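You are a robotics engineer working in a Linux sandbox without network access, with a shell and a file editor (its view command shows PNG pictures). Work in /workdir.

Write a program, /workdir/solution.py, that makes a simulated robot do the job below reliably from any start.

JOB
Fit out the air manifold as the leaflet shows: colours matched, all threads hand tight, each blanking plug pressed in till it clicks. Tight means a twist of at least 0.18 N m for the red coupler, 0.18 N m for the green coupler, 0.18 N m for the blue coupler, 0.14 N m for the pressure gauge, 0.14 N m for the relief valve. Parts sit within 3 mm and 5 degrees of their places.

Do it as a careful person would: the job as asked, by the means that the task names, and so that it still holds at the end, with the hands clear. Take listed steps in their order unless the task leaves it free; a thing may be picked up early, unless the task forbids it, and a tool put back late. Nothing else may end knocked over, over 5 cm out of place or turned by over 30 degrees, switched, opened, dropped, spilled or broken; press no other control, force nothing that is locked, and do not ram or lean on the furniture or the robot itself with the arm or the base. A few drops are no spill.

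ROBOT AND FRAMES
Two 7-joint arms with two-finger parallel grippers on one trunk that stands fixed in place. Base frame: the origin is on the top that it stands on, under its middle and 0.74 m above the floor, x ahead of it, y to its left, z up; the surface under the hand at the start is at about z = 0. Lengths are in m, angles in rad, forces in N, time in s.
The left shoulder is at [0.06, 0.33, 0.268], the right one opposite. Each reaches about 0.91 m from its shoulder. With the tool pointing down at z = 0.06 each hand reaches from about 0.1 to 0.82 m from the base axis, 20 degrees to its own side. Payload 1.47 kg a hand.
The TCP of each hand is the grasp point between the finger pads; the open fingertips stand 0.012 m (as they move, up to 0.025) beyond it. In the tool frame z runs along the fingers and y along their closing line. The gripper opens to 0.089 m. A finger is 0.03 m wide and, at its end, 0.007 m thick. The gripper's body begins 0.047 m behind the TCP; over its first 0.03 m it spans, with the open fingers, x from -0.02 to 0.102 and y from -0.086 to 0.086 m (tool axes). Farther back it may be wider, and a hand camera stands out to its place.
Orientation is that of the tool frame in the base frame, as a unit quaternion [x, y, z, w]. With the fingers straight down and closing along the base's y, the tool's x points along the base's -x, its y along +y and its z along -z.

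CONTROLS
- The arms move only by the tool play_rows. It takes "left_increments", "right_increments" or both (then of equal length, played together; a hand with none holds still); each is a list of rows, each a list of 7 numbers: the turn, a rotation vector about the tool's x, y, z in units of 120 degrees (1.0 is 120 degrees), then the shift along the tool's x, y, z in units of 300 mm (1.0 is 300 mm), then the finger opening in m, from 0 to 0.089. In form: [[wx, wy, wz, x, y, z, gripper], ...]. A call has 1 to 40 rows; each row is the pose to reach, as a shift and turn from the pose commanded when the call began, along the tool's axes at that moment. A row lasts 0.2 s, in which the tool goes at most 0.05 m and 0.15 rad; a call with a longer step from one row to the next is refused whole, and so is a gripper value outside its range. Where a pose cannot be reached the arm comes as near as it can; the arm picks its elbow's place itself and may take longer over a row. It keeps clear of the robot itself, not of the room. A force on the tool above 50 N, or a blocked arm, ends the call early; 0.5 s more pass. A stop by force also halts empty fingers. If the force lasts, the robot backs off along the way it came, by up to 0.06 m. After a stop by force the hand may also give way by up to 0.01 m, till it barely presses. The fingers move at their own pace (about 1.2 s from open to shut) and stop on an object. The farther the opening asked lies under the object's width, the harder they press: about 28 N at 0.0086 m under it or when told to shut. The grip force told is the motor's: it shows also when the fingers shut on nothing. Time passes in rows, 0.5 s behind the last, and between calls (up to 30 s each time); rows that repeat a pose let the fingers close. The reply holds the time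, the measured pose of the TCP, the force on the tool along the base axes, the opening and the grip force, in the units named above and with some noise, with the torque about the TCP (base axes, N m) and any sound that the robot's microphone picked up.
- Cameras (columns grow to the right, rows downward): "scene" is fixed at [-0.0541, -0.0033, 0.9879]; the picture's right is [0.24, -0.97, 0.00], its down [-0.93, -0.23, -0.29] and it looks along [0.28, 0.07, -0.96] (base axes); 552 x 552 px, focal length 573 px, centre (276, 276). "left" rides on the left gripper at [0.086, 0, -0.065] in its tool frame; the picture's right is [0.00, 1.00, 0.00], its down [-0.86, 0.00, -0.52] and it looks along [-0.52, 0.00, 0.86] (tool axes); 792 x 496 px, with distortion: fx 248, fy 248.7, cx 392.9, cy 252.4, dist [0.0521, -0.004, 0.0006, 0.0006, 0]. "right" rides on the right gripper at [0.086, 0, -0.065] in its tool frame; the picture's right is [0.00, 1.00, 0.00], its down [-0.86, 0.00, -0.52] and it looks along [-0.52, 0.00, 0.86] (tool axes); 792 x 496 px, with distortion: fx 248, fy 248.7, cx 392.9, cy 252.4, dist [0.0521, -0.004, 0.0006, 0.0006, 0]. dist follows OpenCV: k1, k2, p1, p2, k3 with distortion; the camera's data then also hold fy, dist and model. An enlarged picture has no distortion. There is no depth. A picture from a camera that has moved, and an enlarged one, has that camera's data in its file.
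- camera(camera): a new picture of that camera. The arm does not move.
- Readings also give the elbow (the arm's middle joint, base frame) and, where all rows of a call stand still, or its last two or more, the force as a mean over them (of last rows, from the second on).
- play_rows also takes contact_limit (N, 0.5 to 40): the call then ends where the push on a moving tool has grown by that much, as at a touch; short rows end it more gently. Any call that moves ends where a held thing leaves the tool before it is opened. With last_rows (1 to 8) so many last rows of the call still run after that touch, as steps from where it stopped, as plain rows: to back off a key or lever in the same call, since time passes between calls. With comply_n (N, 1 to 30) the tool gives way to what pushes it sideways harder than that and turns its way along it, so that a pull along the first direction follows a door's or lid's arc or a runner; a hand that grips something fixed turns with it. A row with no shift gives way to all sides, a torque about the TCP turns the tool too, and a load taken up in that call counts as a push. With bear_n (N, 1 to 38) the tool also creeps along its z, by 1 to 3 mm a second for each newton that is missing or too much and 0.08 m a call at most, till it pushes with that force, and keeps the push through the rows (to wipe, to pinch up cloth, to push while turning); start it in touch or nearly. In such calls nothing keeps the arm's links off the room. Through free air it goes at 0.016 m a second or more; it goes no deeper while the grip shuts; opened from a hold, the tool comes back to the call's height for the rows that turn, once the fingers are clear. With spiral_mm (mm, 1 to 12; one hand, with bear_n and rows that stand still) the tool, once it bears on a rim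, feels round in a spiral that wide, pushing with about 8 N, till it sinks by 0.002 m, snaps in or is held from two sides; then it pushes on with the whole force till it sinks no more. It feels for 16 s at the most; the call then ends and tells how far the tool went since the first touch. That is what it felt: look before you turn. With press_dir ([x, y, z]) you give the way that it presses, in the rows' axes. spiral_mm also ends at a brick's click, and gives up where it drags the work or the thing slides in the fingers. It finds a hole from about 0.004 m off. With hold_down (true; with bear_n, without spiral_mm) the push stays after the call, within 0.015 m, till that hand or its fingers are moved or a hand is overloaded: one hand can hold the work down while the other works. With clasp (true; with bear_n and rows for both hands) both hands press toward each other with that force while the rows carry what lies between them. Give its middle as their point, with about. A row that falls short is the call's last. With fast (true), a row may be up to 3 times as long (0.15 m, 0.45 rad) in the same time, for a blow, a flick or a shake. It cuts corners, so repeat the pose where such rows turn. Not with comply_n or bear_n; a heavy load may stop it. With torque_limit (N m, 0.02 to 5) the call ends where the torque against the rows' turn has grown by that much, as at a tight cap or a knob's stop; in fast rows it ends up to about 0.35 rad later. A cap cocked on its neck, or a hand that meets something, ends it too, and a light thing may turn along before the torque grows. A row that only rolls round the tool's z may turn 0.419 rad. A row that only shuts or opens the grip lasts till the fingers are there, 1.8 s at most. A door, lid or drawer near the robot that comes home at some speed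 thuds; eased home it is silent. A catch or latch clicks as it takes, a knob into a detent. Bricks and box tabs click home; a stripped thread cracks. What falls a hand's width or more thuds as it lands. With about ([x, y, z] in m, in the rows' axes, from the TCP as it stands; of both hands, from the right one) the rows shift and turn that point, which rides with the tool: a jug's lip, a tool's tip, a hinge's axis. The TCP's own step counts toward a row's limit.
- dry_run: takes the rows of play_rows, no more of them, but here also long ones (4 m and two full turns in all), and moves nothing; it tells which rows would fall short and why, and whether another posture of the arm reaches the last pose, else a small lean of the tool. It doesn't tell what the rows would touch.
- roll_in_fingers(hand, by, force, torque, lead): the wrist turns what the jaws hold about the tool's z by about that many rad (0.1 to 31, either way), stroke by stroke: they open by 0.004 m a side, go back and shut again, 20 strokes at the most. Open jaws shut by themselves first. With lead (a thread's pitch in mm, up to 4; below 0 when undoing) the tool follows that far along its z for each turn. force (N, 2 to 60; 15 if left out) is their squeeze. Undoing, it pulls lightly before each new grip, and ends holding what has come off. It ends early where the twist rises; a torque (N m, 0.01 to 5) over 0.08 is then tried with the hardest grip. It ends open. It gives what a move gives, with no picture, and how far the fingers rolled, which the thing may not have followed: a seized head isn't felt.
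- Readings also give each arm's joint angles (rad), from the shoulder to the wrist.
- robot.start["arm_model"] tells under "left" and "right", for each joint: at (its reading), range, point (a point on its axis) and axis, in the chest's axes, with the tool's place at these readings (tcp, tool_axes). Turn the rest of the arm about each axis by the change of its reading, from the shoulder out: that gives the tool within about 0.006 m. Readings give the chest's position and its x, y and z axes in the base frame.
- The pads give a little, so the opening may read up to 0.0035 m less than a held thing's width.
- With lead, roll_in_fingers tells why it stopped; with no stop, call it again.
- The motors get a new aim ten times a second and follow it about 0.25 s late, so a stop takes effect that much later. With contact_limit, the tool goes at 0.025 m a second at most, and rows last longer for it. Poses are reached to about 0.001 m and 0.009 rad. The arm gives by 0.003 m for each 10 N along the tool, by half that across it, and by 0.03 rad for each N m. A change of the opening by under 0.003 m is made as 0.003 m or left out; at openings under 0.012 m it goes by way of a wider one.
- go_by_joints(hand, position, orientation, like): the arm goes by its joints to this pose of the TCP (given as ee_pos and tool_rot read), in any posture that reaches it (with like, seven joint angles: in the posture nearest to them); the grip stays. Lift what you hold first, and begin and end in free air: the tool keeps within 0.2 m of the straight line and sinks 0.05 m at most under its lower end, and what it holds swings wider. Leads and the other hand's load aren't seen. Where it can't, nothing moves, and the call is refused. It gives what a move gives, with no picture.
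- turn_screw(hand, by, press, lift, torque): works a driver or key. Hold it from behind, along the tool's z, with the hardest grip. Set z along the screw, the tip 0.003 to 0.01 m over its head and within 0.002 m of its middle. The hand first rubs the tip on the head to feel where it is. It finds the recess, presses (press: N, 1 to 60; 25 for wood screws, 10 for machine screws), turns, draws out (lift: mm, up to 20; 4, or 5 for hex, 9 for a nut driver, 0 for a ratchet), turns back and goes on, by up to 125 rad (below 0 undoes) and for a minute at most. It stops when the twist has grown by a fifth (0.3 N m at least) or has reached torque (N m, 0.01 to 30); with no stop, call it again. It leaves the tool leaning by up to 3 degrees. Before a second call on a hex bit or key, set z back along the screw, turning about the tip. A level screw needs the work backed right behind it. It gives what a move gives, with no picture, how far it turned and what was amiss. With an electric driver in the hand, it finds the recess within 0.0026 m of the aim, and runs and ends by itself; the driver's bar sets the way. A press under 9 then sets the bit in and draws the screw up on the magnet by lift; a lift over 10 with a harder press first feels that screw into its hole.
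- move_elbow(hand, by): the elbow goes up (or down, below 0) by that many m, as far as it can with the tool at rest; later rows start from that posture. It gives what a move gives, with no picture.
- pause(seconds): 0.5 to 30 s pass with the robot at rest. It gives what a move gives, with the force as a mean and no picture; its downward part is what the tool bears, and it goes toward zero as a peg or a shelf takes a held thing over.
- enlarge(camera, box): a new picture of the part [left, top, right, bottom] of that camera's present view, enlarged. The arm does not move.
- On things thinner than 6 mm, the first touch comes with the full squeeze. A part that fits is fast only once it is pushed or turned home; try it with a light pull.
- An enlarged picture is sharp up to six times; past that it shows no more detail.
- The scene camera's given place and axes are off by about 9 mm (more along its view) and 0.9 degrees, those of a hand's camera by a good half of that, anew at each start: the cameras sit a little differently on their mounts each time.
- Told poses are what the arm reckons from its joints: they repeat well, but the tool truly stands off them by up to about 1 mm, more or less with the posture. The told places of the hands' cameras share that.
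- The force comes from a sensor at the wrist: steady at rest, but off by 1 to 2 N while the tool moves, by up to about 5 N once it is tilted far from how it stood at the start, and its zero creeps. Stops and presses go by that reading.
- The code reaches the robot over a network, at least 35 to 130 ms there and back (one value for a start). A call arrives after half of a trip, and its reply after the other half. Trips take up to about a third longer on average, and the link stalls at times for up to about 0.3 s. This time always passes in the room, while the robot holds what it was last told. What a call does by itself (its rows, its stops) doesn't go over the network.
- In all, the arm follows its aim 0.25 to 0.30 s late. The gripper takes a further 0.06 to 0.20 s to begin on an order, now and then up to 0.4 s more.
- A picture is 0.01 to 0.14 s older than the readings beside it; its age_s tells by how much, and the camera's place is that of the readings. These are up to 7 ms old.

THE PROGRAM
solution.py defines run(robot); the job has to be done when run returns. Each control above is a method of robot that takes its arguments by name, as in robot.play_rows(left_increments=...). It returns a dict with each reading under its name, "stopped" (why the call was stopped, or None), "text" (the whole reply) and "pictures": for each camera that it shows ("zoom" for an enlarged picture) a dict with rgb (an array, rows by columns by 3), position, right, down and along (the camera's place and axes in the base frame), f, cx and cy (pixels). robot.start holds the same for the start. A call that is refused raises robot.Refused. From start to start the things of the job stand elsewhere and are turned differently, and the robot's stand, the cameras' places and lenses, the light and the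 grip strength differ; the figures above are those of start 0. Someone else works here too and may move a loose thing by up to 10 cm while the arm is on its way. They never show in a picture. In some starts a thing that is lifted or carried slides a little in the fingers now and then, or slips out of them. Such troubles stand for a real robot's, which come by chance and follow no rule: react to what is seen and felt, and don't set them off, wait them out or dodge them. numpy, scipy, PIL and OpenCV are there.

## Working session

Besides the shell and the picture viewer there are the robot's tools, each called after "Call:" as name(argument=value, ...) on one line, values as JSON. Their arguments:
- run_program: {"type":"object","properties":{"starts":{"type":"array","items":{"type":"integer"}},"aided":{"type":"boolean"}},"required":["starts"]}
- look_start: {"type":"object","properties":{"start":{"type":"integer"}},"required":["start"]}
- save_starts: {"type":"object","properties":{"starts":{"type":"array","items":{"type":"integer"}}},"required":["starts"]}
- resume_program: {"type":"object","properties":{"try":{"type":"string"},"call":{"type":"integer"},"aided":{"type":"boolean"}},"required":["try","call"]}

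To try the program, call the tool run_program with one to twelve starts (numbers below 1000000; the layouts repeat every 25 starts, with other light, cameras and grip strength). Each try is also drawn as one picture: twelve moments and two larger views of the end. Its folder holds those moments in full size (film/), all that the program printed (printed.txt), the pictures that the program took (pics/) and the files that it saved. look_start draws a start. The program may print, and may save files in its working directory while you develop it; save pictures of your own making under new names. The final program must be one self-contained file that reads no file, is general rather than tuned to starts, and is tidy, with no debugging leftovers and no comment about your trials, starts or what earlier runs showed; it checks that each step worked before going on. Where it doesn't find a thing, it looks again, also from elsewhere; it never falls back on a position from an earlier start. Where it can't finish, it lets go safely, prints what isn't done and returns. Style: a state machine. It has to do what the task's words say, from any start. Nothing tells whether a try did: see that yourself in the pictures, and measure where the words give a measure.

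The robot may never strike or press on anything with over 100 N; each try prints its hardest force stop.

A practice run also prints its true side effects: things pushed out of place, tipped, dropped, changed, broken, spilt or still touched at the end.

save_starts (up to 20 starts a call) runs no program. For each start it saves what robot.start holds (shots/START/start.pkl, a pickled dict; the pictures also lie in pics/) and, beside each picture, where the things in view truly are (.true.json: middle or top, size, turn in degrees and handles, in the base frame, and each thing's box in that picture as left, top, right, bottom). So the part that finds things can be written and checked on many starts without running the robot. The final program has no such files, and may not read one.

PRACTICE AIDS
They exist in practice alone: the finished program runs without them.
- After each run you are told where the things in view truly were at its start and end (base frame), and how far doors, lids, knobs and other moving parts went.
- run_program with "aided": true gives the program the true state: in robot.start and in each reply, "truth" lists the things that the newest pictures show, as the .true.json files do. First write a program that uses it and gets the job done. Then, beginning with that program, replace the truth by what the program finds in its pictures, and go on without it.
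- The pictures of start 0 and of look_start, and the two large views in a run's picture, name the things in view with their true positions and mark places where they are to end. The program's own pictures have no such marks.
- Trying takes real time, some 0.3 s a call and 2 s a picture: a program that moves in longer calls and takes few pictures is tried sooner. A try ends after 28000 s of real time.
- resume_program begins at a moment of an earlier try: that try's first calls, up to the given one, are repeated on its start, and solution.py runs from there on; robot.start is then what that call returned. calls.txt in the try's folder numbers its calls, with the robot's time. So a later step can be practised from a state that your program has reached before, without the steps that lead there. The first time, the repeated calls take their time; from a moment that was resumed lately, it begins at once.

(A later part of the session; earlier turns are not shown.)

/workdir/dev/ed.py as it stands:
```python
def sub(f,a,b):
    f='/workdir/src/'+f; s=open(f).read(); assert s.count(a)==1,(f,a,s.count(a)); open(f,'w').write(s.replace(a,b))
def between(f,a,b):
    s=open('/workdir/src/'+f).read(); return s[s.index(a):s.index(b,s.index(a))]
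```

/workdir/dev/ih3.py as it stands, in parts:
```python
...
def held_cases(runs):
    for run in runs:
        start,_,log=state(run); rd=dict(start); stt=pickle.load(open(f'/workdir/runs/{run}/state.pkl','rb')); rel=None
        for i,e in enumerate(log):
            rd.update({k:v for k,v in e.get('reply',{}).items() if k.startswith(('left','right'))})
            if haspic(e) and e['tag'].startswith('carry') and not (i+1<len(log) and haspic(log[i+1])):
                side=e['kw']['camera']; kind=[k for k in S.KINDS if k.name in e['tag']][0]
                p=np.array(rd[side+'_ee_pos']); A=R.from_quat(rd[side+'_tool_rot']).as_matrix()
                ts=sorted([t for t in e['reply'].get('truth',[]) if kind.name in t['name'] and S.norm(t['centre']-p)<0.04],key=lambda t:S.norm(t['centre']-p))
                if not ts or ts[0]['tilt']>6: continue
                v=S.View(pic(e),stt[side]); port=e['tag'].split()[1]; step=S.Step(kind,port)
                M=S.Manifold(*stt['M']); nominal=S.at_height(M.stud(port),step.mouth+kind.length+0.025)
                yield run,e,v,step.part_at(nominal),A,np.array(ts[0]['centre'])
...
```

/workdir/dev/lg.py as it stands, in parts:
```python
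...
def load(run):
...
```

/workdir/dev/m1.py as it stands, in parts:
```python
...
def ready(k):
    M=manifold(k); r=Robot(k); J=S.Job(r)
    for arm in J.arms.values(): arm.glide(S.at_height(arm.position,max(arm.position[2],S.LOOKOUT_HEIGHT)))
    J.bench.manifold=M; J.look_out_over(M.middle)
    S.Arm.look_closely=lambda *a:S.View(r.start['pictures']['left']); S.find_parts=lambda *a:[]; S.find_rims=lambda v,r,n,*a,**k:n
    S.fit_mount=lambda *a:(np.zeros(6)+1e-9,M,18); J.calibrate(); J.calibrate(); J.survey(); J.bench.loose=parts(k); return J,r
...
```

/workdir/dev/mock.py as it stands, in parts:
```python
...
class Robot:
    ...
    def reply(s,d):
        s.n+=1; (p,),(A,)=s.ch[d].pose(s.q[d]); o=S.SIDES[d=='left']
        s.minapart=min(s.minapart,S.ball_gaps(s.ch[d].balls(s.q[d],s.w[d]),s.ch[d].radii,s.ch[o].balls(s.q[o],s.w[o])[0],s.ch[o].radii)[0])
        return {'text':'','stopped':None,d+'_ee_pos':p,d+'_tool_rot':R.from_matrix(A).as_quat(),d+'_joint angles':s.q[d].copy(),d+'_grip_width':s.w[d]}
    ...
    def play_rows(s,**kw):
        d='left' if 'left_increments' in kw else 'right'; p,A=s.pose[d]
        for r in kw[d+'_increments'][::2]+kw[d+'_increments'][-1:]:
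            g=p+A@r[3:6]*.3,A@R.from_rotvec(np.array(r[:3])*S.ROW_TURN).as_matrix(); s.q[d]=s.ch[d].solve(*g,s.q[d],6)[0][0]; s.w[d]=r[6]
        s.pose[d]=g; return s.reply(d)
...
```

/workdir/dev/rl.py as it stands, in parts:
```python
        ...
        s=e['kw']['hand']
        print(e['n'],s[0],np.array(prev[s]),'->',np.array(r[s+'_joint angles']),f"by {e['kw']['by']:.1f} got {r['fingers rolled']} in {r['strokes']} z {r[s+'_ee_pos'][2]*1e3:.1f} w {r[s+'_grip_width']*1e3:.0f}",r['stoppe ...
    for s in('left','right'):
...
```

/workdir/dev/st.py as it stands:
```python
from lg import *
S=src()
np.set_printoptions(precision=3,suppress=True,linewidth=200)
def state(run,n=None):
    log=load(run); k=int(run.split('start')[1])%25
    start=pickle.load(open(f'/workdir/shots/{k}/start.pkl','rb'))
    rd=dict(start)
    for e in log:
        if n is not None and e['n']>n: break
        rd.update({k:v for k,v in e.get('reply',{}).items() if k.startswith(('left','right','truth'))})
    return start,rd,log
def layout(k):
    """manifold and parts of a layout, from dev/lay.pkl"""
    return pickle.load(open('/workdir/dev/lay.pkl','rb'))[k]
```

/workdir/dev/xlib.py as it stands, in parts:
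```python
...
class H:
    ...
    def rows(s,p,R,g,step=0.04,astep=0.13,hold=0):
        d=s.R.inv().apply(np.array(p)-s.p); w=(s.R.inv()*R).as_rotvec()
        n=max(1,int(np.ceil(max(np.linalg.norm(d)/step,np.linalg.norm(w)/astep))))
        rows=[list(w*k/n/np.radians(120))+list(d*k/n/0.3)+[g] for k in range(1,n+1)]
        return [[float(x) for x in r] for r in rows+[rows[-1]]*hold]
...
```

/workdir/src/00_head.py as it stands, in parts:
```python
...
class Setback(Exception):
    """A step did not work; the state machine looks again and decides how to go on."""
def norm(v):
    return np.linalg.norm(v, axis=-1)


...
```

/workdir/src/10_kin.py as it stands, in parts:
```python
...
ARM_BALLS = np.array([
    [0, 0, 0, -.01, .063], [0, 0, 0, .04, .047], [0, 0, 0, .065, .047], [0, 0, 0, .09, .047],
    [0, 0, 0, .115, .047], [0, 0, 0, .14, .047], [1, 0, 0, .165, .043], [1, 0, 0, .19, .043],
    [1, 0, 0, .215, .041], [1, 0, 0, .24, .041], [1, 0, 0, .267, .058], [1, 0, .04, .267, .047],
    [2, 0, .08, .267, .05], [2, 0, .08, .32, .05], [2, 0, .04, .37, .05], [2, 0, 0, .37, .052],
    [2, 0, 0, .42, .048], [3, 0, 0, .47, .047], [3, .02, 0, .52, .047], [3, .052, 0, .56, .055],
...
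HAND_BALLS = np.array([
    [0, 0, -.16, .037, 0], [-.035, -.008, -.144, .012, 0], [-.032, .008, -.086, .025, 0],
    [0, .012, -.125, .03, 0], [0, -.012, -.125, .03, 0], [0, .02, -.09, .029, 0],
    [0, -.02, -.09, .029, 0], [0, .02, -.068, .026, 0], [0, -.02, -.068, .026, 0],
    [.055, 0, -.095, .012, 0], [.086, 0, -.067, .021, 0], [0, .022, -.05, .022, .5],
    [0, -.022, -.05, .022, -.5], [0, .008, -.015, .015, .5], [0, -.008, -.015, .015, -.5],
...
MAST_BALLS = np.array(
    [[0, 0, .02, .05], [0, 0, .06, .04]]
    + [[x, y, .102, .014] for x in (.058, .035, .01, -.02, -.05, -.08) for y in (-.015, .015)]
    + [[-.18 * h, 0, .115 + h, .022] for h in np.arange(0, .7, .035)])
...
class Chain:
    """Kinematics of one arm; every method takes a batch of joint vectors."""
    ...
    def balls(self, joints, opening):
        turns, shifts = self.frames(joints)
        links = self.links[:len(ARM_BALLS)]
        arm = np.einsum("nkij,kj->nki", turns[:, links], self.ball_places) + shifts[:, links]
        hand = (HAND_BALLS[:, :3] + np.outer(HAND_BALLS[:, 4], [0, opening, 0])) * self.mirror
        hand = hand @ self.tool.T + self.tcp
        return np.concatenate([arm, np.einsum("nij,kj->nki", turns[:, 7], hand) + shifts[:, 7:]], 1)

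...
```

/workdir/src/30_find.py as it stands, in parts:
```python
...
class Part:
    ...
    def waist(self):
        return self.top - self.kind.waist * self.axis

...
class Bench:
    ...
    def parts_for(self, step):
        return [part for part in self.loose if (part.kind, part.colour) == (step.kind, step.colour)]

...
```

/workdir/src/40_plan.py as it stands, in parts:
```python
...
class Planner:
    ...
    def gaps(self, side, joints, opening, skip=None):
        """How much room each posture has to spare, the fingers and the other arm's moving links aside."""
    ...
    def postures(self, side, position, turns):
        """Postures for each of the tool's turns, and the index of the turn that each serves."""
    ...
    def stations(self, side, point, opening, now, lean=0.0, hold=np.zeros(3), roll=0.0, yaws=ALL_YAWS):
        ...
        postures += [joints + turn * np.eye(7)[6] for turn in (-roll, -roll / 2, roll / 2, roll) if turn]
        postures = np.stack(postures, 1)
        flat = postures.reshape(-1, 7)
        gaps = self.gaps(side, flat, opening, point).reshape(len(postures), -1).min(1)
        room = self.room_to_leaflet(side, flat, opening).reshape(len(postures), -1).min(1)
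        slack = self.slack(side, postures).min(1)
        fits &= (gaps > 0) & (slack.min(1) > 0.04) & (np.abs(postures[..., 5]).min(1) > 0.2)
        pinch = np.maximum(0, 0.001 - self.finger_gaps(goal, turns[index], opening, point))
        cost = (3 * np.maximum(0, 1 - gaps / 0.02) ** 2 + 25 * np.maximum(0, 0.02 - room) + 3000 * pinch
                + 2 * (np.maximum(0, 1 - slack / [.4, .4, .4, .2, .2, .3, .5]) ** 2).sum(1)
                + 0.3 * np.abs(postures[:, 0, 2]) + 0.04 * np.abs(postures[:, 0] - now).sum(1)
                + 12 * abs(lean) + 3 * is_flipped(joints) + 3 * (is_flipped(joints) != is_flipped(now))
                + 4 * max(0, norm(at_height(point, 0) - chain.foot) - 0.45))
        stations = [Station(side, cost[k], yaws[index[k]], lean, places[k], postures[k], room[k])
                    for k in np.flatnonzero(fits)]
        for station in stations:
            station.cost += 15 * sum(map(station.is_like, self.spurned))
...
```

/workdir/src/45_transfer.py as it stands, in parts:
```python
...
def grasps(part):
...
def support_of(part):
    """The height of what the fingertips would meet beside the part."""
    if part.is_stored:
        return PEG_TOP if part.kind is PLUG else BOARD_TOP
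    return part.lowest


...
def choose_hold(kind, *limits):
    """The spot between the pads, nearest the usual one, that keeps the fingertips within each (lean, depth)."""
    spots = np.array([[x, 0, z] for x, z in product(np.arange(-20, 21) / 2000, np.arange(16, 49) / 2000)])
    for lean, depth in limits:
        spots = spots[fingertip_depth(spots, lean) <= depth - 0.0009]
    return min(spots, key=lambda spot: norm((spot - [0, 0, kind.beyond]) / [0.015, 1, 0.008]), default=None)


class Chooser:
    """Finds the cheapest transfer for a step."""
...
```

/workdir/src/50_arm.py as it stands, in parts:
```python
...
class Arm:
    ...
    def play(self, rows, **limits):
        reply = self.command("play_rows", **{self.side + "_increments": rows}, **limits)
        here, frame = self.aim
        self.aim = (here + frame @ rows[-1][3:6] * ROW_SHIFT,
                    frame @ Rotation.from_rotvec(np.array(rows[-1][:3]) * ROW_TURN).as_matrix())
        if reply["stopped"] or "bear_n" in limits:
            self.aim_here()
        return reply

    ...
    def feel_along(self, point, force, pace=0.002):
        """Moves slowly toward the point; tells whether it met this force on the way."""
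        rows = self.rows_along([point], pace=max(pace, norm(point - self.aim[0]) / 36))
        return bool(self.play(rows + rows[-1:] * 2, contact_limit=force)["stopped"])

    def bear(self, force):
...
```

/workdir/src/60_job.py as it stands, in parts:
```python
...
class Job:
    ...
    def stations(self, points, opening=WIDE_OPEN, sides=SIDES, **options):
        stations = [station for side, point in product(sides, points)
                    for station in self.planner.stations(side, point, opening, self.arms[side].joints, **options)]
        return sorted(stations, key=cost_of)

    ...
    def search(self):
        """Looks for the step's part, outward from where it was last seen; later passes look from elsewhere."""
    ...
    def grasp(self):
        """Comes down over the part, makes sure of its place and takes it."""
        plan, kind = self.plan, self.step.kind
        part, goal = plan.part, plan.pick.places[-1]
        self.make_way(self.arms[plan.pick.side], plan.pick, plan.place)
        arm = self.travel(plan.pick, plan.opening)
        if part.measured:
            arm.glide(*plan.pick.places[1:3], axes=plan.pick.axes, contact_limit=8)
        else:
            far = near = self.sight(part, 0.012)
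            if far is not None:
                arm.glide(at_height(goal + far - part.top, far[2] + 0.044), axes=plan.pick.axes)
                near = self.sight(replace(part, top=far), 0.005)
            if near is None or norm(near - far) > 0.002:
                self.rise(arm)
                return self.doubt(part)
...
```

```bash
cd /workdir/dev; export OMP_NUM_THREADS=1; python3 - <<'E'
from st import *
log=load('031_start12')
for e in log:
    if e['n'] in (403,404,419,421): print(e['n'],e['reply']['text'].replace('\n',' | ')[:900]); print({k:v for k,v in e['reply'].items() if not k.startswith(('left','right','truth','text','chest'))})
# all silent short moves
from scipy.spatial.transform import Rotation as R
for run in open('goodruns').read().split()+[os.path.basename(d) for d in glob.glob('/workdir/runs/031*')]:
    log=load(run); pos={}
    for e in log:
        r=e.get('reply'); kw=e['kw']
        if not r: continue
        if e['name']=='play_rows':
            side='left' if 'left_increments' in kw else 'right'
            if side in pos and not r['stopped'] and 'bear_n' not in kw:
                p,A=pos[side]; want=p+A@np.array(kw[side+'_increments'][-1][3:6])*.3; err=S.norm(want-r[side+'_ee_pos'])
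                if err>0.004: print(run,e['n'],e['tag'],side,(np.array(r[side+'_ee_pos'])*1e3).round(),f'{err*1e3:.0f}',np.round(r[side+'_joint angles'],2),kw.get('contact_limit'))
        for side in S.SIDES:
            if side+'_ee_pos' in r: pos[side]=np.array(r[side+'_ee_pos']),R.from_quat(r[side+'_tool_rot']).as_matrix()
E
```

```text
403 clock: 1023.1 | left_ee_pos: [0.195, 0.1548, 0.1953] | left_tool_rot: [0.985, 0.172, 0.002, -0.002] | left_force: [-0.2, -0.4, -0.5] | left_mean force: [-0.16, -0.35, -0.47] | left_ft_torque: [0.07, 0.0, -0.01] | left_grip_width: 0.062 | left_grip_force: 0.0 | left_joint angles: [0.613, -0.958, 0.269, 2.84, 0.225, 1.251, 1.044] | left_elbow: [-0.1201, 0.4399, 0.4781] | right_ee_pos: [0.1788, -0.3194, 0.0929] | right_tool_rot: [0.976, 0.207, -0.065, 0.014] | right_force: [0.1, -0.9, -0.1] | right_mean force: [0.34, -0.7, -0.17] | right_ft_torque: [0.13, -0.01, -0.01] | right_grip_width: 0.0416 | right_grip_force: 0.3 | right_joint angles: [1.395, -0.607, -0.899, 2.883, 2.569, -0.895, -2.52] | right_elbow: [0.0761, -0.475, 0.5269] | right joints allow a turn about the tool's z of: [1.222, -0.698] | chest position: [0.0001, 0.0, 0.268] | chest axes: [[1.0, 0.0, 0.0], [0.0, 1.0, 0.0], [0.0, 
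{'stopped': None, 'clock': 1023.1, 'pictures': {}}
404 clock: 1025.1 | left_ee_pos: [0.195, 0.1548, 0.1952] | left_tool_rot: [0.985, 0.172, 0.002, -0.002] | left_force: [-0.1, -0.3, -0.4] | left_ft_torque: [0.06, 0.0, -0.01] | left_grip_width: 0.062 | left_grip_force: 0.0 | left_joint angles: [0.613, -0.958, 0.269, 2.84, 0.225, 1.251, 1.044] | left_elbow: [-0.1201, 0.4399, 0.4781] | right_ee_pos: [0.1792, -0.3192, 0.077] | right_tool_rot: [0.976, 0.207, -0.065, 0.015] | right_force: [0.4, -0.9, -0.3] | right_ft_torque: [0.13, 0.04, -0.02] | right_grip_width: 0.0416 | right_grip_force: 0.0 | right_joint angles: [1.433, -0.548, -0.96, 2.897, 2.548, -0.819, -2.519] | right_elbow: [0.0849, -0.461, 0.534] | right hand out of reach, approached as far as the arm can: row 7 (row 7: the arm would meet the robot's body; short by 0.005 m and 0.0 rad) | right joints allow a turn about the tool's z of: [1.222, -0.698] | chest position: [0.0001, 0.0, 0.26
{'stopped': None, 'clock': 1025.1, 'pictures': {}}
419 clock: 1068.7 | left_ee_pos: [0.195, 0.1548, 0.1953] | left_tool_rot: [0.985, 0.172, 0.002, -0.002] | left_force: [0.0, -0.1, -0.5] | left_ft_torque: [0.03, 0.03, -0.01] | left_grip_width: 0.062 | left_grip_force: 0.2 | left_joint angles: [0.613, -0.958, 0.269, 2.84, 0.225, 1.251, 1.044] | left_elbow: [-0.1201, 0.4399, 0.4781] | right_ee_pos: [0.1783, -0.3219, 0.0574] | right_tool_rot: [0.912, -0.406, -0.059, -0.025] | right_force: [0.2, -0.9, 0.0] | right_ft_torque: [0.14, 0.01, 0.0] | right_grip_width: 0.0356 | right_grip_force: 0.1 | right_joint angles: [1.232, -0.586, -1.018, 2.939, 2.536, -0.693, -1.489] | right_elbow: [0.056, -0.4759, 0.5267] | right hand out of reach, approached as far as the arm can: row 13 (row 13: the arm would meet the robot's body; short by 0.004 m and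 0.0 rad) | right joints allow a turn about the tool's z of: [0.0, -0.175] | chest position: [0.0001, 0.0, 0.
{'stopped': None, 'clock': 1068.7, 'pictures': {}}
421 clock: 1071.9 | left_ee_pos: [0.195, 0.1548, 0.1953] | left_tool_rot: [0.985, 0.172, 0.002, -0.002] | left_force: [0.0, -0.1, -0.5] | left_mean force: [0.02, -0.09, -0.55] | left_ft_torque: [0.02, 0.02, -0.02] | left_grip_width: 0.062 | left_grip_force: 0.0 | left_joint angles: [0.613, -0.958, 0.271, 2.84, 0.225, 1.251, 1.044] | left_elbow: [-0.1201, 0.4399, 0.4781] | right_ee_pos: [0.1782, -0.3222, 0.0777] | right_tool_rot: [0.912, -0.406, -0.059, -0.026] | right_force: [0.2, -1.1, -0.8] | right_mean force: [0.11, -0.97, -0.76] | right_ft_torque: [0.16, 0.0, -0.03] | right_grip_width: 0.0228 | right_grip_force: 25.8 | right_joint angles: [1.178, -0.667, -0.932, 2.923, 2.567, -0.796, -1.492] | right_elbow: [0.039, -0.491, 0.5178] | right joints allow a turn about the tool's z of: [0.0, -0.175] | chest position: [0.0001, 0.0, 0.268] | chest axes: [[1.0, 0.0, 0.0], [0.0, 1.0, 0.0], [0.0, 0
{'stopped': None, 'clock': 1071.9, 'pictures': {}}
026_start13 231 tighten blue coupler right [193. -44.  89.] 4 [ 1.08 -0.26  0.06  2.76  0.03  0.66 -0.55] 8
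026_start13 314 press red blanking plug left [195.  81. 158.] 12 [ 1.04 -0.58  0.04  2.78  0.02  0.94 -0.62] None
026_start21 292 tighten valve relief valve right [195.  93.  82.] 8 [ 1.2   0.15  0.06  2.32 -0.01  0.68  0.44] 8
026_start21 325 press red blanking plug left [195. 284. 157.] 13 [ 0.99 -0.61 -0.41  2.76  2.86 -0.97  1.43] None
026_start21 355 press green blanking plug left [195. 221. 161.] 9 [ 0.99 -1.23 -0.31  3.02 -0.29  1.34  1.36] None
026_start21 384 press blue blanking plug left [195. 160. 158.] 12 [ 0.88 -0.91  0.02  2.95  0.02  1.11  1.31] None
026_start7 215 recover green coupler right [ 194. -182.   92.] 103 [ 1.14 -0.16 -0.28  2.65  3.08 -0.65  3.05] None
026_start7 216 recover green coupler right [ 194. -182.   92.] 103 [ 1.14 -0.16 -0.28  2.65  3.08 -0.65  3.05] None
026_start7 218 recover green coupler right [ 194. -182.   92.] 103 [ 1.14 -0.16 -0.28  2.65  3.08 -0.65  3.05] None
026_start7 219 recover green coupler right [ 194. -182.   92.] 103 [ 1.14 -0.16 -0.28  2.65  3.08 -0.65  3.05] None
026_start7 221 recover green coupler right [ 194. -182.   92.] 103 [ 1.14 -0.16 -0.28  2.65  3.08 -0.65  3.05] None
026_start7 222 recover green coupler right [ 194. -182.   92.] 103 [ 1.14 -0.16 -0.28  2.65  3.08 -0.65  3.05] None
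026_start7 224 recover green coupler right [ 194. -182.   92.] 103 [ 1.14 -0.16 -0.28  2.65  3.08 -0.65  3.05] None
026_start7 225 recover green coupler right [ 194. -182.   92.] 103 [ 1.14 -0.16 -0.28  2.65  3.08 -0.65  3.05] None
026_start7 227 recover green coupler right [ 194. -182.   92.] 103 [ 1.14 -0.16 -0.28  2.65  3.08 -0.65  3.05] None
026_start7 228 recover green coupler right [ 194. -182.   92.] 103 [ 1.14 -0.16 -0.28  2.65  3.08 -0.65  3.05] None
026_start7 230 recover green coupler right [ 194. -182.   92.] 103 [ 1.14 -0.16 -0.28  2.65  3.08 -0.65  3.05] None
026_start7 231 recover green coupler right [ 194. -182.   92.] 103 [ 1.14 -0.16 -0.28  2.65  3.08 -0.65  3.05] None
026_start7 233 recover green coupler right [ 194. -182.   92.] 103 [ 1.14 -0.16 -0.28  2.65  3.08 -0.65  3.05] None
026_start7 234 recover green coupler right [ 194. -182.   92.] 103 [ 1.14 -0.16 -0.28  2.65  3.08 -0.65  3.05] None
026_start7 236 recover green coupler right [ 194. -182.   92.] 103 [ 1.14 -0.16 -0.28  2.65  3.08 -0.65  3.05] None
026_start7 237 recover green coupler right [ 194. -182.   92.] 103 [ 1.14 -0.16 -0.28  2.65  3.08 -0.65  3.05] None
026_start7 239 recover green coupler right [ 194. -182.   92.] 103 [ 1.14 -0.16 -0.28  2.65  3.08 -0.65  3.05] None
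026_start7 240 recover green coupler right [ 194. -182.   92.] 103 [ 1.14 -0.16 -0.28  2.65  3.08 -0.65  3.05] None
026_start7 242 recover green coupler right [ 194. -182.   92.] 103 [ 1.14 -0.16 -0.28  2.65  3.08 -0.65  3.05] None
026_start7 243 recover green coupler right [ 194. -182.   92.] 103 [ 1.14 -0.16 -0.28  2.65  3.08 -0.65  3.05] None
026_start7 245 recover green coupler right [ 194. -182.   92.] 103 [ 1.14 -0.16 -0.28  2.65  3.08 -0.65  3.05] None
026_start7 246 recover green coupler right [ 194. -182.   92.] 103 [ 1.14 -0.16 -0.28  2.65  3.08 -0.65  3.05] None
026_start7 248 recover green coupler right [ 194. -182.   92.] 103 [ 1.14 -0.16 -0.28  2.65  3.08 -0.65  3.05] None
026_start7 249 recover green coupler right [ 194. -182.   92.] 103 [ 1.14 -0.16 -0.28  2.65  3.08 -0.65  3.05] None
026_start7 251 recover green coupler right [ 194. -182.   92.] 103 [ 1.14 -0.16 -0.28  2.65  3.08 -0.65  3.05] None
026_start7 252 recover green coupler right [ 194. -182.   92.] 103 [ 1.14 -0.16 -0.28  2.65  3.08 -0.65  3.05] None
026_start7 254 recover green coupler right [ 194. -182.   92.] 103 [ 1.14 -0.16 -0.28  2.65  3.08 -0.65  3.05] None
026_start7 255 recover green coupler right [ 194. -182.   92.] 103 [ 1.14 -0.16 -0.28  2.65  3.08 -0.65  3.05] None
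026_start7 257 recover green coupler right [ 194. -182.   92.] 103 [ 1.14 -0.16 -0.28  2.65  3.08 -0.65  3.05] None
026_start7 258 recover green coupler right [ 194. -182.   92.] 103 [ 1.14 -0.16 -0.28  2.65  3.08 -0.65  3.05] None
026_start7 260 recover green coupler right [ 194. -182.   92.] 103 [ 1.14 -0.16 -0.28  2.65  3.08 -0.65  3.05] None
026_start7 261 recover green coupler right [ 194. -182.   92.] 103 [ 1.14 -0.16 -0.28  2.65  3.08 -0.65  3.05] None
026_start7 263 recover green coupler right [ 194. -182.   92.] 103 [ 1.14 -0.16 -0.28  2.65  3.08 -0.65  3.05] None
026_start7 264 recover green coupler right [ 194. -182.   92.] 103 [ 1.14 -0.16 -0.28  2.65  3.08 -0.65  3.05] None
026_start7 266 recover green coupler right [ 194. -182.   92.] 103 [ 1.14 -0.16 -0.28  2.65  3.08 -0.65  3.05] None
026_start7 267 recover green coupler right [ 194. -182.   92.] 103 [ 1.14 -0.16 -0.28  2.65  3.08 -0.65  3.05] None
026_start7 269 recover green coupler right [ 194. -182.   92.] 103 [ 1.14 -0.16 -0.28  2.65  3.08 -0.65  3.05] None
026_start7 270 recover green coupler right [ 194. -182.   92.] 103 [ 1.14 -0.16 -0.28  2.65  3.08 -0.65  3.05] None
026_start7 272 finish green coupler right [ 194. -182.   92.] 103 [ 1.14 -0.16 -0.28  2.65  3.08 -0.65  3.05] None
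026_start7 273 finish green coupler right [ 194. -182.   92.] 103 [ 1.14 -0.16 -0.28  2.65  3.08 -0.65  3.05] None
028_start13 407 press red blanking plug left [194.  83. 155.] 15 [ 0.99 -0.58  0.09  2.78  0.06  0.94  1.87] None
028_start13 446 press green blanking plug right [194.  16. 154.] 16 [ 1.16 -0.23  0.04  2.51  0.01  0.86 -2.37] None
028_start13 485 press blue blanking plug right [195. -45. 158.] 12 [ 1.12 -0.45  0.    2.68  0.    0.9  -2.44] None
028_start14 409 press red blanking plug left [ 195. -117.  159.] 11 [ 1.18  0.07  0.1   2.17 -0.01  0.9   1.07] None
028_start14 438 press green blanking plug right [ 195. -179.  160.] 9 [ 1.87 -0.47 -0.76  2.58  2.75 -0.96 -1.54] None
028_start14 466 press blue blanking plug right [ 194. -241.  161.] 9 [ 1.48 -0.6  -0.58  2.71  2.76 -1.   -0.27] None
028_start18 377 press red blanking plug left [195.  84. 158.] 11 [ 1.06 -0.59  0.01  2.78  0.01  0.95  2.32] None
028_start18 416 press green blanking plug right [195.  20. 158.] 13 [ 1.16 -0.23  0.03  2.5   0.02  0.86 -2.39] None
028_start18 457 press blue blanking plug right [193. -43. 157.] 14 [ 1.13 -0.44  0.01  2.68  0.    0.9  -2.42] None
028_start7 228 tighten green coupler right [ 189. -177.   90.] 6 [ 1.89 -0.26 -0.9   2.66  2.84 -0.66 -0.21] 8
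028_start7 415 press red blanking plug left [ 194. -118.  160.] 10 [ 1.16  0.07  0.12  2.16 -0.01  0.91  2.13] None
028_start7 461 press green blanking plug right [ 194. -180.  159.] 11 [ 0.4  -1.1   0.44  2.97  0.41  1.25  1.94] None
028_start7 504 press blue blanking plug right [ 193. -242.  159.] 11 [ 0.99 -1.37 -0.38  3.05 -0.38  1.45  0.54] None
029_start1 382 press red blanking plug right [ 221. -157.  155.] 15 [ 0.84 -0.8  -0.02  2.91 -0.01  1.04 -1.89] None
029_start1 410 press green blanking plug right [ 265. -201.  158.] 11 [ 0.58 -0.78 -0.02  2.89 -0.02  1.03 -1.93] None
029_start1 439 press blue blanking plug right [ 308. -244.  155.] 14 [ 0.36 -0.67 -0.04  2.84 -0.02  0.97 -1.95] None
029_start2 459 press red blanking plug left [193. 282. 162.] 8 [ 1.03 -0.63 -0.42  2.75  2.85 -1.   -1.66] None
029_start2 491 press green blanking plug left [193. 220. 159.] 11 [ 1.05 -1.25 -0.38  3.02 -0.35  1.36 -1.72] None
029_start2 520 press blue blanking plug right [194. 156. 155.] 15 [ 1.25  0.19  0.05  2.02 -0.02  0.93  1.52] None
029_start5 410 press red blanking plug left [195. 183. 158.] 12 [ 1.81 -0.46 -0.74  2.59  2.77 -0.94 -0.32] None
029_start5 441 press green blanking plug right [194. 117. 152.] 19 [ 1.17  0.06  0.11  2.21 -0.02  0.84 -0.17] None
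029_start5 469 press blue blanking plug right [196.  57. 156.] 13 [ 1.15 -0.11  0.08  2.38  0.01  0.86 -0.24] None
029_start6 174 grasp red sealing ring right [181.   3.  70.] 4 [ 1.18 -0.08  0.05  2.66  0.01  0.55 -0.68] None
029_start6 576 press red blanking plug left [196. -18. 161.] 9 [ 1.12 -0.23  0.08  2.49  0.02  0.88  0.76] None
029_start6 613 press green blanking plug left [195. -78. 153.] 17 [ 1.09 -0.03  0.16  2.31  0.01  0.87 -1.27] None
029_start6 657 press blue blanking plug right [ 195. -145.  151.] 19 [ 0.94 -0.84  0.    2.94  0.    1.04 -1.16] None
029_start8 170 tighten red coupler left [189.  83.  90.] 7 [ 1.07 -0.41  0.03  2.88  0.02  0.68  0.02] 8
029_start8 381 press red blanking plug left [195.  84. 157.] 12 [ 1.   -0.6   0.07  2.79  0.05  0.94  1.03] None
029_start8 411 press green blanking plug right [196.  19. 154.] 15 [ 1.19 -0.22  0.01  2.5   0.01  0.86 -0.69] None
029_start8 439 press blue blanking plug right [196. -41. 160.] 9 [ 1.09 -0.44  0.04  2.67  0.02  0.9  -0.76] None
029_start9 409 press red blanking plug right [194. 182. 154.] 15 [ 1.32  0.27 -0.01  1.92 -0.    0.95  1.52] None
029_start9 446 press green blanking plug right [194. 120. 159.] 10 [ 1.17  0.08  0.11  2.16 -0.    0.9   0.65] None
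029_start9 473 press blue blanking plug right [194.  58. 160.] 9 [ 1.18 -0.11  0.05  2.38  0.01  0.87  0.6 ] None
030_start11 297 tighten blue coupler left [198. -37.  88.] 8 [ 1.2  -0.01  0.02  2.5  -0.    0.66  0.39] 8
030_start11 477 press red blanking plug left [193.  82. 158.] 11 [ 1.06 -0.59  0.02  2.78  0.02  0.95 -1.03] None
030_start11 507 press green blanking plug right [194.  18. 153.] 17 [ 1.16 -0.23  0.04  2.52  0.01  0.84 -2.15] None
030_start11 535 press blue blanking plug right [194. -42. 161.] 9 [ 1.13 -0.44  0.01  2.67  0.    0.9  -2.22] None
030_start3 495 press red blanking plug left [194.  83. 158.] 12 [ 1.05 -0.59  0.02  2.78  0.01  0.94  2.32] None
030_start3 523 press green blanking plug right [195.  20. 161.] 9 [ 1.14 -0.23  0.06  2.49  0.02  0.87 -0.69] None
030_start3 550 press blue blanking plug right [194. -43. 158.] 11 [ 1.12 -0.44  0.01  2.67  0.01  0.9  -2.02] None
031_start12 404 grasp valve relief valve right [ 179. -319.   77.] 34 [ 1.43 -0.55 -0.96  2.9   2.55 -0.82 -2.52] 5
031_start12 419 grasp valve relief valve right [ 178. -322.   57.] 15 [ 1.23 -0.59 -1.02  2.94  2.54 -0.69 -1.49] 5
031_start12 481 press red blanking plug left [193.  82. 157.] 12 [ 1.01 -0.59  0.07  2.78  0.04  0.95  1.04] None
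031_start12 534 press green blanking plug left [193.  22. 154.] 16 [ 1.09 -0.35  0.07  2.62  0.03  0.88  0.93] None
031_start12 564 press blue blanking plug left [193. -41. 156.] 14 [ 1.16 -0.16  0.07  2.44  0.01  0.86  0.8 ] None
031_start10 292 tighten blue coupler right [196. -43.  88.] 5 [ 1.11 -0.26  0.02  2.76  0.    0.64 -2.  ] 8
031_start10 684 press red blanking plug left [197.  84. 159.] 11 [ 1.05 -0.58  0.02  2.77  0.    0.96  2.32] None
031_start10 713 press green blanking plug right [196.  21. 158.] 12 [ 1.16 -0.22  0.04  2.49  0.01  0.87 -2.15] None
031_start10 771 press blue blanking plug right [195. -42. 158.] 13 [ 1.12 -0.44  0.01  2.68  0.01  0.89 -2.22] None
031_start16 443 press red blanking plug left [196.  83. 160.] 10 [ 1.   -0.59  0.06  2.78  0.05  0.95  1.02] None
031_start16 471 press green blanking plug right [196.  21. 161.] 9 [ 1.16 -0.22  0.04  2.48  0.    0.88 -2.15] None
031_start16 522 press blue blanking plug right [196. -44. 155.] 15 [ 1.12 -0.44  0.    2.69  0.02  0.88 -2.04] None
031_start15 541 press red blanking plug left [195.  82. 161.] 9 [ 1.08 -0.59 -0.    2.77 -0.    0.96 -2.27] None
031_start15 590 press green blanking plug right [195.  20. 160.] 10 [ 1.16 -0.22  0.04  2.48  0.01  0.88 -1.53] None
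031_start15 620 press blue blanking plug right [193. -45. 155.] 15 [ 1.12 -0.44  0.01  2.69  0.    0.89 -2.01] None
031_start17 296 tighten blue coupler right [194. -37.  90.] 6 [ 1.11 -0.26  0.03  2.76  0.02  0.62 -2.01] 8
031_start17 412 tighten valve relief valve right [ 201. -108.   87.] 7 [ 1.   -0.48  0.02  2.94 -0.01  0.67 -1.28] 8
031_start17 456 press red blanking plug left [195.  83. 162.] 9 [ 1.   -0.59  0.06  2.77  0.04  0.96  1.03] None
031_start17 506 press green blanking plug right [196.  20. 158.] 12 [ 1.17 -0.23  0.04  2.5   0.    0.87 -2.37] None
031_start17 535 press blue blanking plug right [194. -43. 156.] 14 [ 1.13 -0.43  0.    2.68  0.    0.9  -2.43] None
```

```bash
cd /workdir/dev; export OMP_NUM_THREADS=1; cat mock.py m1.py; cat > sg.py <<'E'
"""model gaps at postures where the robot refused to go on"""
from st import *
import re
def pairs(ch,other,q,op):
    B=ch.balls(q,op)[0]; r=ch.radii; L=ch.links; n=len(r)-4
    d=S.norm(B[:n,None]-B[None,:n])-r[:n,None]-r[None,:n]; d=np.where((L[:n,None]>=5)&(L[None,:n]<=2),d,9); i,j=np.unravel_index(d.argmin(),d.shape)
    m=S.norm(B[:n,None]-S.MAST_BALLS[:,:3])-r[:n,None]-S.MAST_BALLS[:,3]; m[L[:n]<2]=9
    return f'self {d.min()*1e3:.0f} ({i}:L{L[i]},{j}:L{L[j]}) mast {m.min()*1e3:.0f}'
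for d in sorted(glob.glob('/workdir/runs/0[23]*')):
    run=os.path.basename(d)
    if not os.path.exists(d+'/log.pkl') or run<'026': continue
    log=pickle.load(open(d+'/log.pkl','rb')); start=pickle.load(open(f"/workdir/shots/{int(run.split('start')[1])%25}/start.pkl",'rb')); last=None
    for e in log:
        r=e.get('reply')
        if not r: continue
        m=re.search(r'(left|right) hand out of reach.*',r['text'])
        if m and run!='026_start7':
            side=m[1]; ch=S.Chain(start,side); q=np.array(r[side+'_joint angles'])
            print(run,e['n'],e['tag'][:10],side[0],q.round(2),pairs(ch,None,q,r[side+'_grip_width']),m[0].split('(')[1][:75])
E
python3 sg.py | cut -c1-220 | tail -30
```

```text
"""kinematic stand-in for the robot: tests choices and routes without the simulator"""
from st import *
import time,json
from scipy.spatial.transform import Rotation as R
MAN=json.load(open('/workdir/dev/man.json')) if os.path.exists('/workdir/dev/man.json') else {}
def manifold(k):
    if str(k) in MAN: x,y,a=MAN[str(k)]; return S.Manifold(np.array([x,y,0]),S.heading(np.array(a)))
    st=layout(k)['studs']
    if st is None: return None
    y=min((-0.18,-0.06,0.02,0.12,0.24),key=lambda y:abs(y-st[2][1]))
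    return S.Manifold(np.array([.195,y,0]),np.array([0,1.,0]))
class Robot:
    class Refused(Exception): pass
    def __init__(s,k):
        s.start=pickle.load(open(f'/workdir/shots/{k}/start.pkl','rb')); s.ch={d:S.Chain(s.start,d) for d in S.SIDES}
        s.q={d:np.array(s.start[d+'_joint angles']) for d in S.SIDES}; s.w={d:0.089 for d in S.SIDES}; s.n=0; s.minapart=9; s.pose={d:tuple(a[0] for a in s.ch[d].pose(s.q[d])) for d in S.SIDES}
    def reply(s,d):
        s.n+=1; (p,),(A,)=s.ch[d].pose(s.q[d]); o=S.SIDES[d=='left']
        s.minapart=min(s.minapart,S.ball_gaps(s.ch[d].balls(s.q[d],s.w[d]),s.ch[d].radii,s.ch[o].balls(s.q[o],s.w[o])[0],s.ch[o].radii)[0])
        return {'text':'','stopped':None,d+'_ee_pos':p,d+'_tool_rot':R.from_matrix(A).as_quat(),d+'_joint angles':s.q[d].copy(),d+'_grip_width':s.w[d]}
    def go_by_joints(s,hand,position,orientation,like):
        s.q[hand]=np.array(like); s.pose[hand]=np.array(position),R.from_quat(orientation).as_matrix(); return s.reply(hand)
    def play_rows(s,**kw):
        d='left' if 'left_increments' in kw else 'right'; p,A=s.pose[d]
        for r in kw[d+'_increments'][::2]+kw[d+'_increments'][-1:]:
            g=p+A@r[3:6]*.3,A@R.from_rotvec(np.array(r[:3])*S.ROW_TURN).as_matrix(); s.q[d]=s.ch[d].solve(*g,s.q[d],6)[0][0]; s.w[d]=r[6]
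        s.pose[d]=g; return s.reply(d)
def parts(k):
    out=[]
    for name,c in layout(k)['parts']:
        kind=[x for x in S.KINDS if x.name in name]
        if kind: out.append(S.Part(kind[0],next((x for x in S.COLOURS if x in name),None),S.at_height(c,kind[0].stored),S.UP))
    return out
from mock import *
def ready(k):
    M=manifold(k); r=Robot(k); J=S.Job(r)
    for arm in J.arms.values(): arm.glide(S.at_height(arm.position,max(arm.position[2],S.LOOKOUT_HEIGHT)))
    J.bench.manifold=M; J.look_out_over(M.middle)
    S.Arm.look_closely=lambda *a:S.View(r.start['pictures']['left']); S.find_parts=lambda *a:[]; S.find_rims=lambda v,r,n,*a,**k:n
    S.fit_mount=lambda *a:(np.zeros(6)+1e-9,M,18); J.calibrate(); J.calibrate(); J.survey(); J.bench.loose=parts(k); return J,r
def tag(s): return f"{s.side[0]}{'F'*s.flipped}{'' if not s.lean else round(s.lean,2)}"
def carry(J):
    p=J.plan; kind=J.step.kind; arm=J.arms[p.pick.side]
    J.make_way(arm,p.pick,p.place); J.travel(p.pick,p.opening); arm.glide(*p.pick.places[1:]); J.bench.take(p.part); J.held=p.part.into(p.pick.places[-1],p.pick.axes); J.rise(arm)
    J.travel(p.place); arm.glide(*p.place.places[1:]); part=J.let_go(); J.rise(arm)
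    if not p.to_port: return part
    J.bench.port_tops[J.step.port]=max(kind.seated,J.step.mouth); J.step.done=True
    if p.place.lean: J.approach(); J.rise(J.arm)
def trial(k):
    if manifold(k) is None: return
    t0=time.time(); out=[]; r=None
    try:
        J,r=ready(k)
        while J.choose() is S.State.GRASP:
            p=J.plan; out.append(f"{tag(p.pick)}:{p.cost:.0f}"+('' if p.to_port else 'R')); part=carry(J)
            if part: J.bench.note(S.replace(part,measured=True))
            elif p.place.lean: out[-1]+=f'>{tag(J.station)}:{J.station.cost:.0f}'
    except S.Setback as e: out.append('SETBACK '+str(e))
    print(k,' '.join(out),r and f'| apart {r.minapart:.3f} calls {r.n} {time.time()-t0:.0f}s',flush=True)
if __name__=='__main__':
    for k in map(int,sys.argv[1:]): trial(k)
028_start14 348 tighten va r [ 0.72 -0.41 -0.38  2.87  2.9  -0.67 -0.94] self 31 (44:L7,5:L0) mast 200 row 1: the arm would meet the robot's body; short by 0.0 m and 0.052 rad)
028_start7 354 tighten va r [ 0.73 -0.41 -0.39  2.87  2.89 -0.67 -0.94] self 31 (44:L7,5:L0) mast 200 row 2: the arm would meet the robot's body; short by 0.0 m and 0.175 rad)
031_start12 404 grasp valv r [ 1.43 -0.55 -0.96  2.9   2.55 -0.82 -2.52] self 35 (35:L7,5:L0) mast 247 row 7: the arm would meet the robot's body; short by 0.005 m and 0.0 rad)
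031_start12 419 grasp valv r [ 1.23 -0.59 -1.02  2.94  2.54 -0.69 -1.49] self 27 (44:L7,4:L0) mast 231 row 13: the arm would meet the robot's body; short by 0.004 m and 0.0 rad)
```

```bash
cd /workdir/dev; export OMP_NUM_THREADS=1; cat > m3.py <<'E'
from m1 import *
k=int(sys.argv[1]); J,r=ready(k); name=sys.argv[2]
step=[s for s in J.steps if name in s.kind.name][0]; J.step=step; part=J.bench.parts_for(step)[0]
J.bench.loose=[p for p in J.bench.loose if p is part or p.kind is S.PLUG]
print(part.top)
C=S.Chooser(J.planner,J.arms,step)
for g in S.grasps(part):
    hold=S.choose_hold(part.kind,(g.lean,part.waist[2]-S.support_of(part)))
    for side,arm in J.arms.items():
        st=J.planner.stations(side,part.waist,g.width+.018,arm.joints,g.lean,hold)
        for s in st[:9:3]: print(g.lean,side,len(st),f'c{s.cost:.1f} yaw {s.yaw:.2f}',s.postures[3].round(2),(J.planner.gaps(side,s.postures,g.width+.018,part.waist)*1e3).round())
E
python3 m3.py 12 valve; for k in $(seq 0 24); do python3 - <<E
from st import *
ps=layout($k)['parts']; d=[(min(S.norm(np.array(c[:2])-[.06,y]) for y in(.33,-.33)),n) for n,c in ps if 'board' not in n and 'leaf' not in n]
print($k,[(round(a*1e3),n[:8]) for a,n in sorted(d)[:2] if a<0.165],end='; ')
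E
done
```

```text
[ 0.178 -0.32   0.053]
0.0 right 1 c10.5 yaw 0.84 [ 0.77 -0.32 -0.49  2.97  2.81 -0.48  2.9 ] [38. 21.  1.  0.]
-0.13 right 24 c9.3 yaw 0.42 [ 1.45 -0.28 -1.08  2.88  2.68 -0.58 -2.74] [44. 25. 13. 10.]
-0.13 right 24 c9.8 yaw 0.21 [ 1.27 -0.21 -1.01  2.86  2.82 -0.55 -2.77] [41. 22. 11.  7.]
-0.13 right 24 c9.9 yaw -0.00 [ 1.45 -0.35 -1.15  2.89  2.63 -0.59 -2.35] [39. 20.  9.  5.]
-0.24 right 15 c9.6 yaw -0.00 [ 1.79 -0.36 -1.54  2.79  2.66 -0.66 -2.42] [49. 30. 20. 16.]
-0.24 right 15 c9.8 yaw -0.42 [ 1.59 -0.3  -1.54  2.78  2.82 -0.61 -2.35] [47. 28. 18. 14.]
-0.24 right 15 c9.9 yaw -0.63 [ 1.5  -0.55 -1.4   2.84  2.53 -0.68 -1.8 ] [47. 28. 17. 13.]
-0.33 right 20 c10.6 yaw -0.63 [ 1.59 -0.64 -1.56  2.78  2.51 -0.76 -1.84] [53. 34. 24. 21.]
-0.33 right 20 c10.7 yaw 0.21 [ 2.15 -0.36 -1.85  2.71  2.67 -0.73 -2.59] [59. 41. 31. 21.]
-0.33 right 20 c10.9 yaw -0.00 [ 2.   -0.44 -1.77  2.72  2.63 -0.74 -2.4 ] [57. 39. 30. 15.]
0 []; 1 []; 2 []; 3 [(156, 'relief v')]; 4 []; 5 []; 6 [(115, 'sealing '), (142, 'sealing ')]; 7 [(140, 'sealing ')]; 8 [(130, 'relief v'), (154, 'sealing ')]; 9 [(136, 'sealing ')]; 10 [(161, 'relief v')]; 11 [(139, 'sealing '), (145, 'relief v')]; 12 [(118, 'relief v'), (128, 'sealing ')]; 13 [(145, 'sealing '), (157, 'sealing ')]; 14 [(152, 'sealing ')]; 15 [(130, 'relief v'), (138, 'sealing ')]; 16 []; 17 [(158, 'sealing ')]; 18 []; 19 []; 20 [(124, 'relief v'), (138, 'blue cou')]; 21 []; 22 [(130, 'sealing '), (143, 'sealing ')]; 23 [(162, 'relief v')]; 24 []; 
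```

```bash
cd /workdir/dev; export OMP_NUM_THREADS=1; cat > sg2.py <<'E'
from st import *
import collections
G=collections.defaultdict(list)
for d in sorted(glob.glob('/workdir/runs/0[23]*')):
    run=os.path.basename(d)
    if not os.path.exists(d+'/log.pkl') or run<'022': continue
    log=pickle.load(open(d+'/log.pkl','rb')); start=pickle.load(open(f"/workdir/shots/{int(run.split('start')[1])%25}/start.pkl",'rb'))
    for side in S.SIDES:
        ch=S.Chain(start,side); es=[e for e in log if side+'_joint angles' in e.get('reply',{}) and (e['kw'].get('hand')==side or side+'_increments' in e['kw'])]
        for e in es:
            r=e['reply']; q=np.array(r[side+'_joint angles'])
            if q[3]<2.6: continue
            B=ch.balls(q,r[side+'_grip_width'])[0]; rad=ch.radii; L=ch.links
            dd=S.norm(B[L>=5][:,None]-B[L<=2][None])-rad[L>=5][:,None]-rad[L<=2][None]
            for i,g in zip(np.flatnonzero(L>=5),dd.min(1)):
                if g<0.04: G[i].append((round(g*1e3),'out of reach' in r['text'],run[1:3]+'_'+run[9:],side[0]))
for i in sorted(G):
    l=sorted(set(G[i])); print(i,S.HAND_BALLS[i-33,:4] if i>=33 else S.ARM_BALLS[i],' '.join(f"{g}{'!'*o}{s}" for g,o,r,s in l[:14]))
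E
python3 sg2.py
```

```text
25 [5.   0.13 0.   0.36 0.04] 30l 31l 32l 32l 33l 33l 34l 34l 34l 34l 34l 34l 34l 34l
26 [ 5.     0.13  -0.035  0.315  0.03 ] 37l 37l 37l 37l 37l 37l 38l 38l 38l 38l 38l 38l 38l 38l
27 [ 5.     0.13  -0.065  0.27   0.03 ] 32l 33l 34l 35l 36l 36l 37l
28 [ 5.     0.13  -0.05   0.218  0.045] 29l 30l 31l 32l 34l 35l 35l 35l 36l 37l 38l 38l 38l 38l
29 [6.    0.13  0.02  0.218 0.045] 33l 34l 35l 35l 35r 36l 36l 36l 36l 37l 37l 37l 38l 38l
33 [ 0.     0.    -0.16   0.037] 38r
34 [-0.035 -0.008 -0.144  0.012] 34r 34r 34r 35l 36l 36l 36r 37r 37l 38l 38r 38r 38l 39l
35 [-0.032  0.008 -0.086  0.025] 26r 27r 28!r 29r 32l 32l 32r 34l 34l 35r 35!r 36l 36r 37l
36 [ 0.     0.012 -0.125  0.03 ] 38r 39r
38 [ 0.     0.02  -0.09   0.029] 36r 36r 36!r 37r 37r 39l 40l 40l 40r
40 [ 0.     0.02  -0.068  0.026] 37r 37!r 38r 39r
43 [ 0.086  0.    -0.067  0.021] 34l 34r 35l 35r 36r 36r 38r
44 [ 0.     0.022 -0.05   0.022] 21l 27r 27!r 31r 31r 31r 31!r 31!r 32r 32r 32r 33r 34l 34l
45 [ 0.    -0.022 -0.05   0.022] 20l 36l
46 [ 0.     0.008 -0.015  0.015] 39r 39!r
48 [0.    0.002 0.009 0.01 ] 36l
```

```bash
cd /workdir/dev; export OMP_NUM_THREADS=1; (python3 m1.py $(seq 0 12) > /tmp/m_a.txt & python3 m1.py $(seq 13 24) > /tmp/m_b.txt; wait); cat /tmp/m_a.txt /tmp/m_b.txt > /tmp/m_old.txt
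python3 - <<'E'
from ed import *
sub('40_plan.py','cost = (3 * np.maximum(0, 1 - gaps / 0.02) ** 2','cost = (6 * np.maximum(0, 1 - gaps / 0.02) ** 2')
sub('50_arm.py','''        if reply["stopped"] or "bear_n" in limits:''','''        if reply["stopped"] or "bear_n" in limits or "out of reach" in reply["text"]:''')
sub('50_arm.py','''        return bool(self.play(rows + rows[-1:] * 2, contact_limit=force)["stopped"])
''','''        met = bool(self.play(rows + rows[-1:] * 2, contact_limit=force)["stopped"])
        if not met and norm(self.aim[0] - point) > 0.003:
            raise Setback(f"the {self.side} hand does not reach down far enough")
        return met
''')
E
(python3 m1.py $(seq 0 12) > /tmp/m_a.txt & python3 m1.py $(seq 13 24) > /tmp/m_b.txt; wait); cat /tmp/m_a.txt /tmp/m_b.txt > /tmp/m_new.txt; cut -d'|' -f1 /tmp/m_new.txt; echo; diff <(sed 's/:[0-9]*//g' /tmp/m_old.txt | cut -d'|' -f1) <(sed 's/:[0-9]*//g' /tmp/m_new.txt | cut -d'|' -f1) | grep '^<'
```

```text
0 l-0.13:5>l:0 l-0.24:10>l:0 l:4 l:1 r:0 r:0 l:2 l:2 l:1 r:0 r:1 
1 r-0.24:14>r:0 r:1 r:0 l:1 r:0 r:0 l:1 r:0 r:2 r:0 r:0 
2 lF:13 lF:7 
3 l-0.13:5>l:0 l:0 r-0.13:5>r:0 l:1 r:0 l:1 l:2 r-0.24:7>r:0 l:2 r:0 r:0 
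4 l:1 l:0 r:0 l:1 r:0 r:1 l:3 r-0.13:4>r:0 l:2 r:1 r:1 
5 l-0.13:5>l:1 l:1 r:4 l:3 r:0 l:0 l-0.24:8>lF:7 r-0.13:4>r:0 lF:9 r:0 r:1 
6 lF-0.33:29>r:0 l-0.33:21>l:0 l:2 l-0.13:4>l:0 r:1 r:1 l:1 r-0.13:4>r:2 l:0 r:2 r:2 
7 l-0.33:15>l:0 l-0.13:8>r:1 r-0.24:12>rF:6 l:1 rF:8 rF:8 l:1 rF:9 l:0 rF:9 rF:9 
8 l-0.13:5>l:0 l-0.24:11>l:0 r-0.24:11>r:0 l:1 l:1 r-0.13:4>r:0 l:2 r-0.33:9>r:0 l:1 r:0 r:0 
9 l-0.13:5>l:1 lF:14 r:1 lF:7 r:0 r-0.13:4>r:0 lF:7 r-0.13:4>r:0 r-0.13:6>lF:3 r:0 r:1 
10 l:1 r:1 r-0.13:5>r:0 l:1 r:0 r:1 l:3 r-0.24:7>r:0 l:2 r:1 r:1 
11 l-0.33:16>l:0 l-0.24:10>l:0 r-0.13:7>r:0 l:1 r:1 l:2 l:1 r-0.33:9>r:0 l:1 r:0 r:0 
12 l-0.24:11>l:0 l-0.33:16>l:0 r-0.33:15>r:0 l-0.13:4>l:0 l:3 r-0.13:5>r:0 l:1 rF-0.13:18>l:0 l:0 l:1 l:1 
13 l-0.13:5>l:0 l-0.33:15>l:0 r-0.24:11>r:0 r:3 l:2 r:1 l:2 r-0.13:4>r:0 l:0 r:0 r:1 
14 l-0.24:12>l:0 l:6 r-0.24:12>rF:6 l:1 rF:7 rF:7 l-0.13:4>l:0 rF:9 l:0 rF:7 rF:8 
15 l:1 l-0.13:7>l:0 r-0.33:15>r:0 l:1 r-0.13:4>r:0 r-0.13:4>r:0 l:2 r-0.33:9>r:0 l:1 r:0 r:0 
16 l:1 r:2 l:1 l:1 r:0 r:1 l:3 l:2 l:2 r:1 r:2 
17 l-0.24:11>l:0 l-0.24:10>l:0 r-0.13:5>r:0 l:1 r:0 r:1 l:1 r:1 l:1 r:1 r:2 
18 l:1 l-0.13:5>l:0 l:1 l:0 r:0 r:1 l:3 r-0.24:6>r:0 l:1 r:1 r:1 
19 lF:14 lF:7 r-0.24:15>r:3 lF:9 l-0.13:11>lF:6 r:3 lF:8 r:1 lF:8 l-0.13:10>l:1 l:1 
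20 l-0.13:5>l:1 l:1 l:2 l:3 l:1 r-0.33:9>r:0 l-0.24:7>lF:7 rF-0.33:23>r:3 lF:9 r:1 r-0.13:5>r:0 
21 l-0.24:13>lF:6 lF:7 r:4 lF:8 l-0.13:11>lF:6 r:1 lF:11 r:3 lF:8 l:8 r:1 
22 l-0.33:15>l:0 l-0.33:15>l:0 r:1 l-0.13:4>l:0 r:1 r:1 l:1 r:2 l:0 r:2 r:2 
23 l:2 l-0.24:10>l:0 l:1 l:1 r:0 l:3 l:2 r-0.24:7>r:0 l:1 r:1 r:0 
24 r:1 l:5 

< 3 r l l l r l l r-0.24>r l r r 
< 6 lF-0.33>r l-0.33>l l r r r l r-0.13>r l r r 
< 7 l-0.33>l r-0.13>r r-0.24>rF l rF rF l rF l rF rF 
< 9 l-0.13>l lF r lF r r-0.13>r lF r-0.13>r r-0.13>r r r 
< 10 l r l l r r l r-0.24>r l r r 
< 13 l-0.13>l l-0.33>l r-0.24>r r r r l r-0.13>r l r r 
< 15 l l-0.13>l r-0.33>r l l r-0.13>r l r-0.33>r l r r 
```

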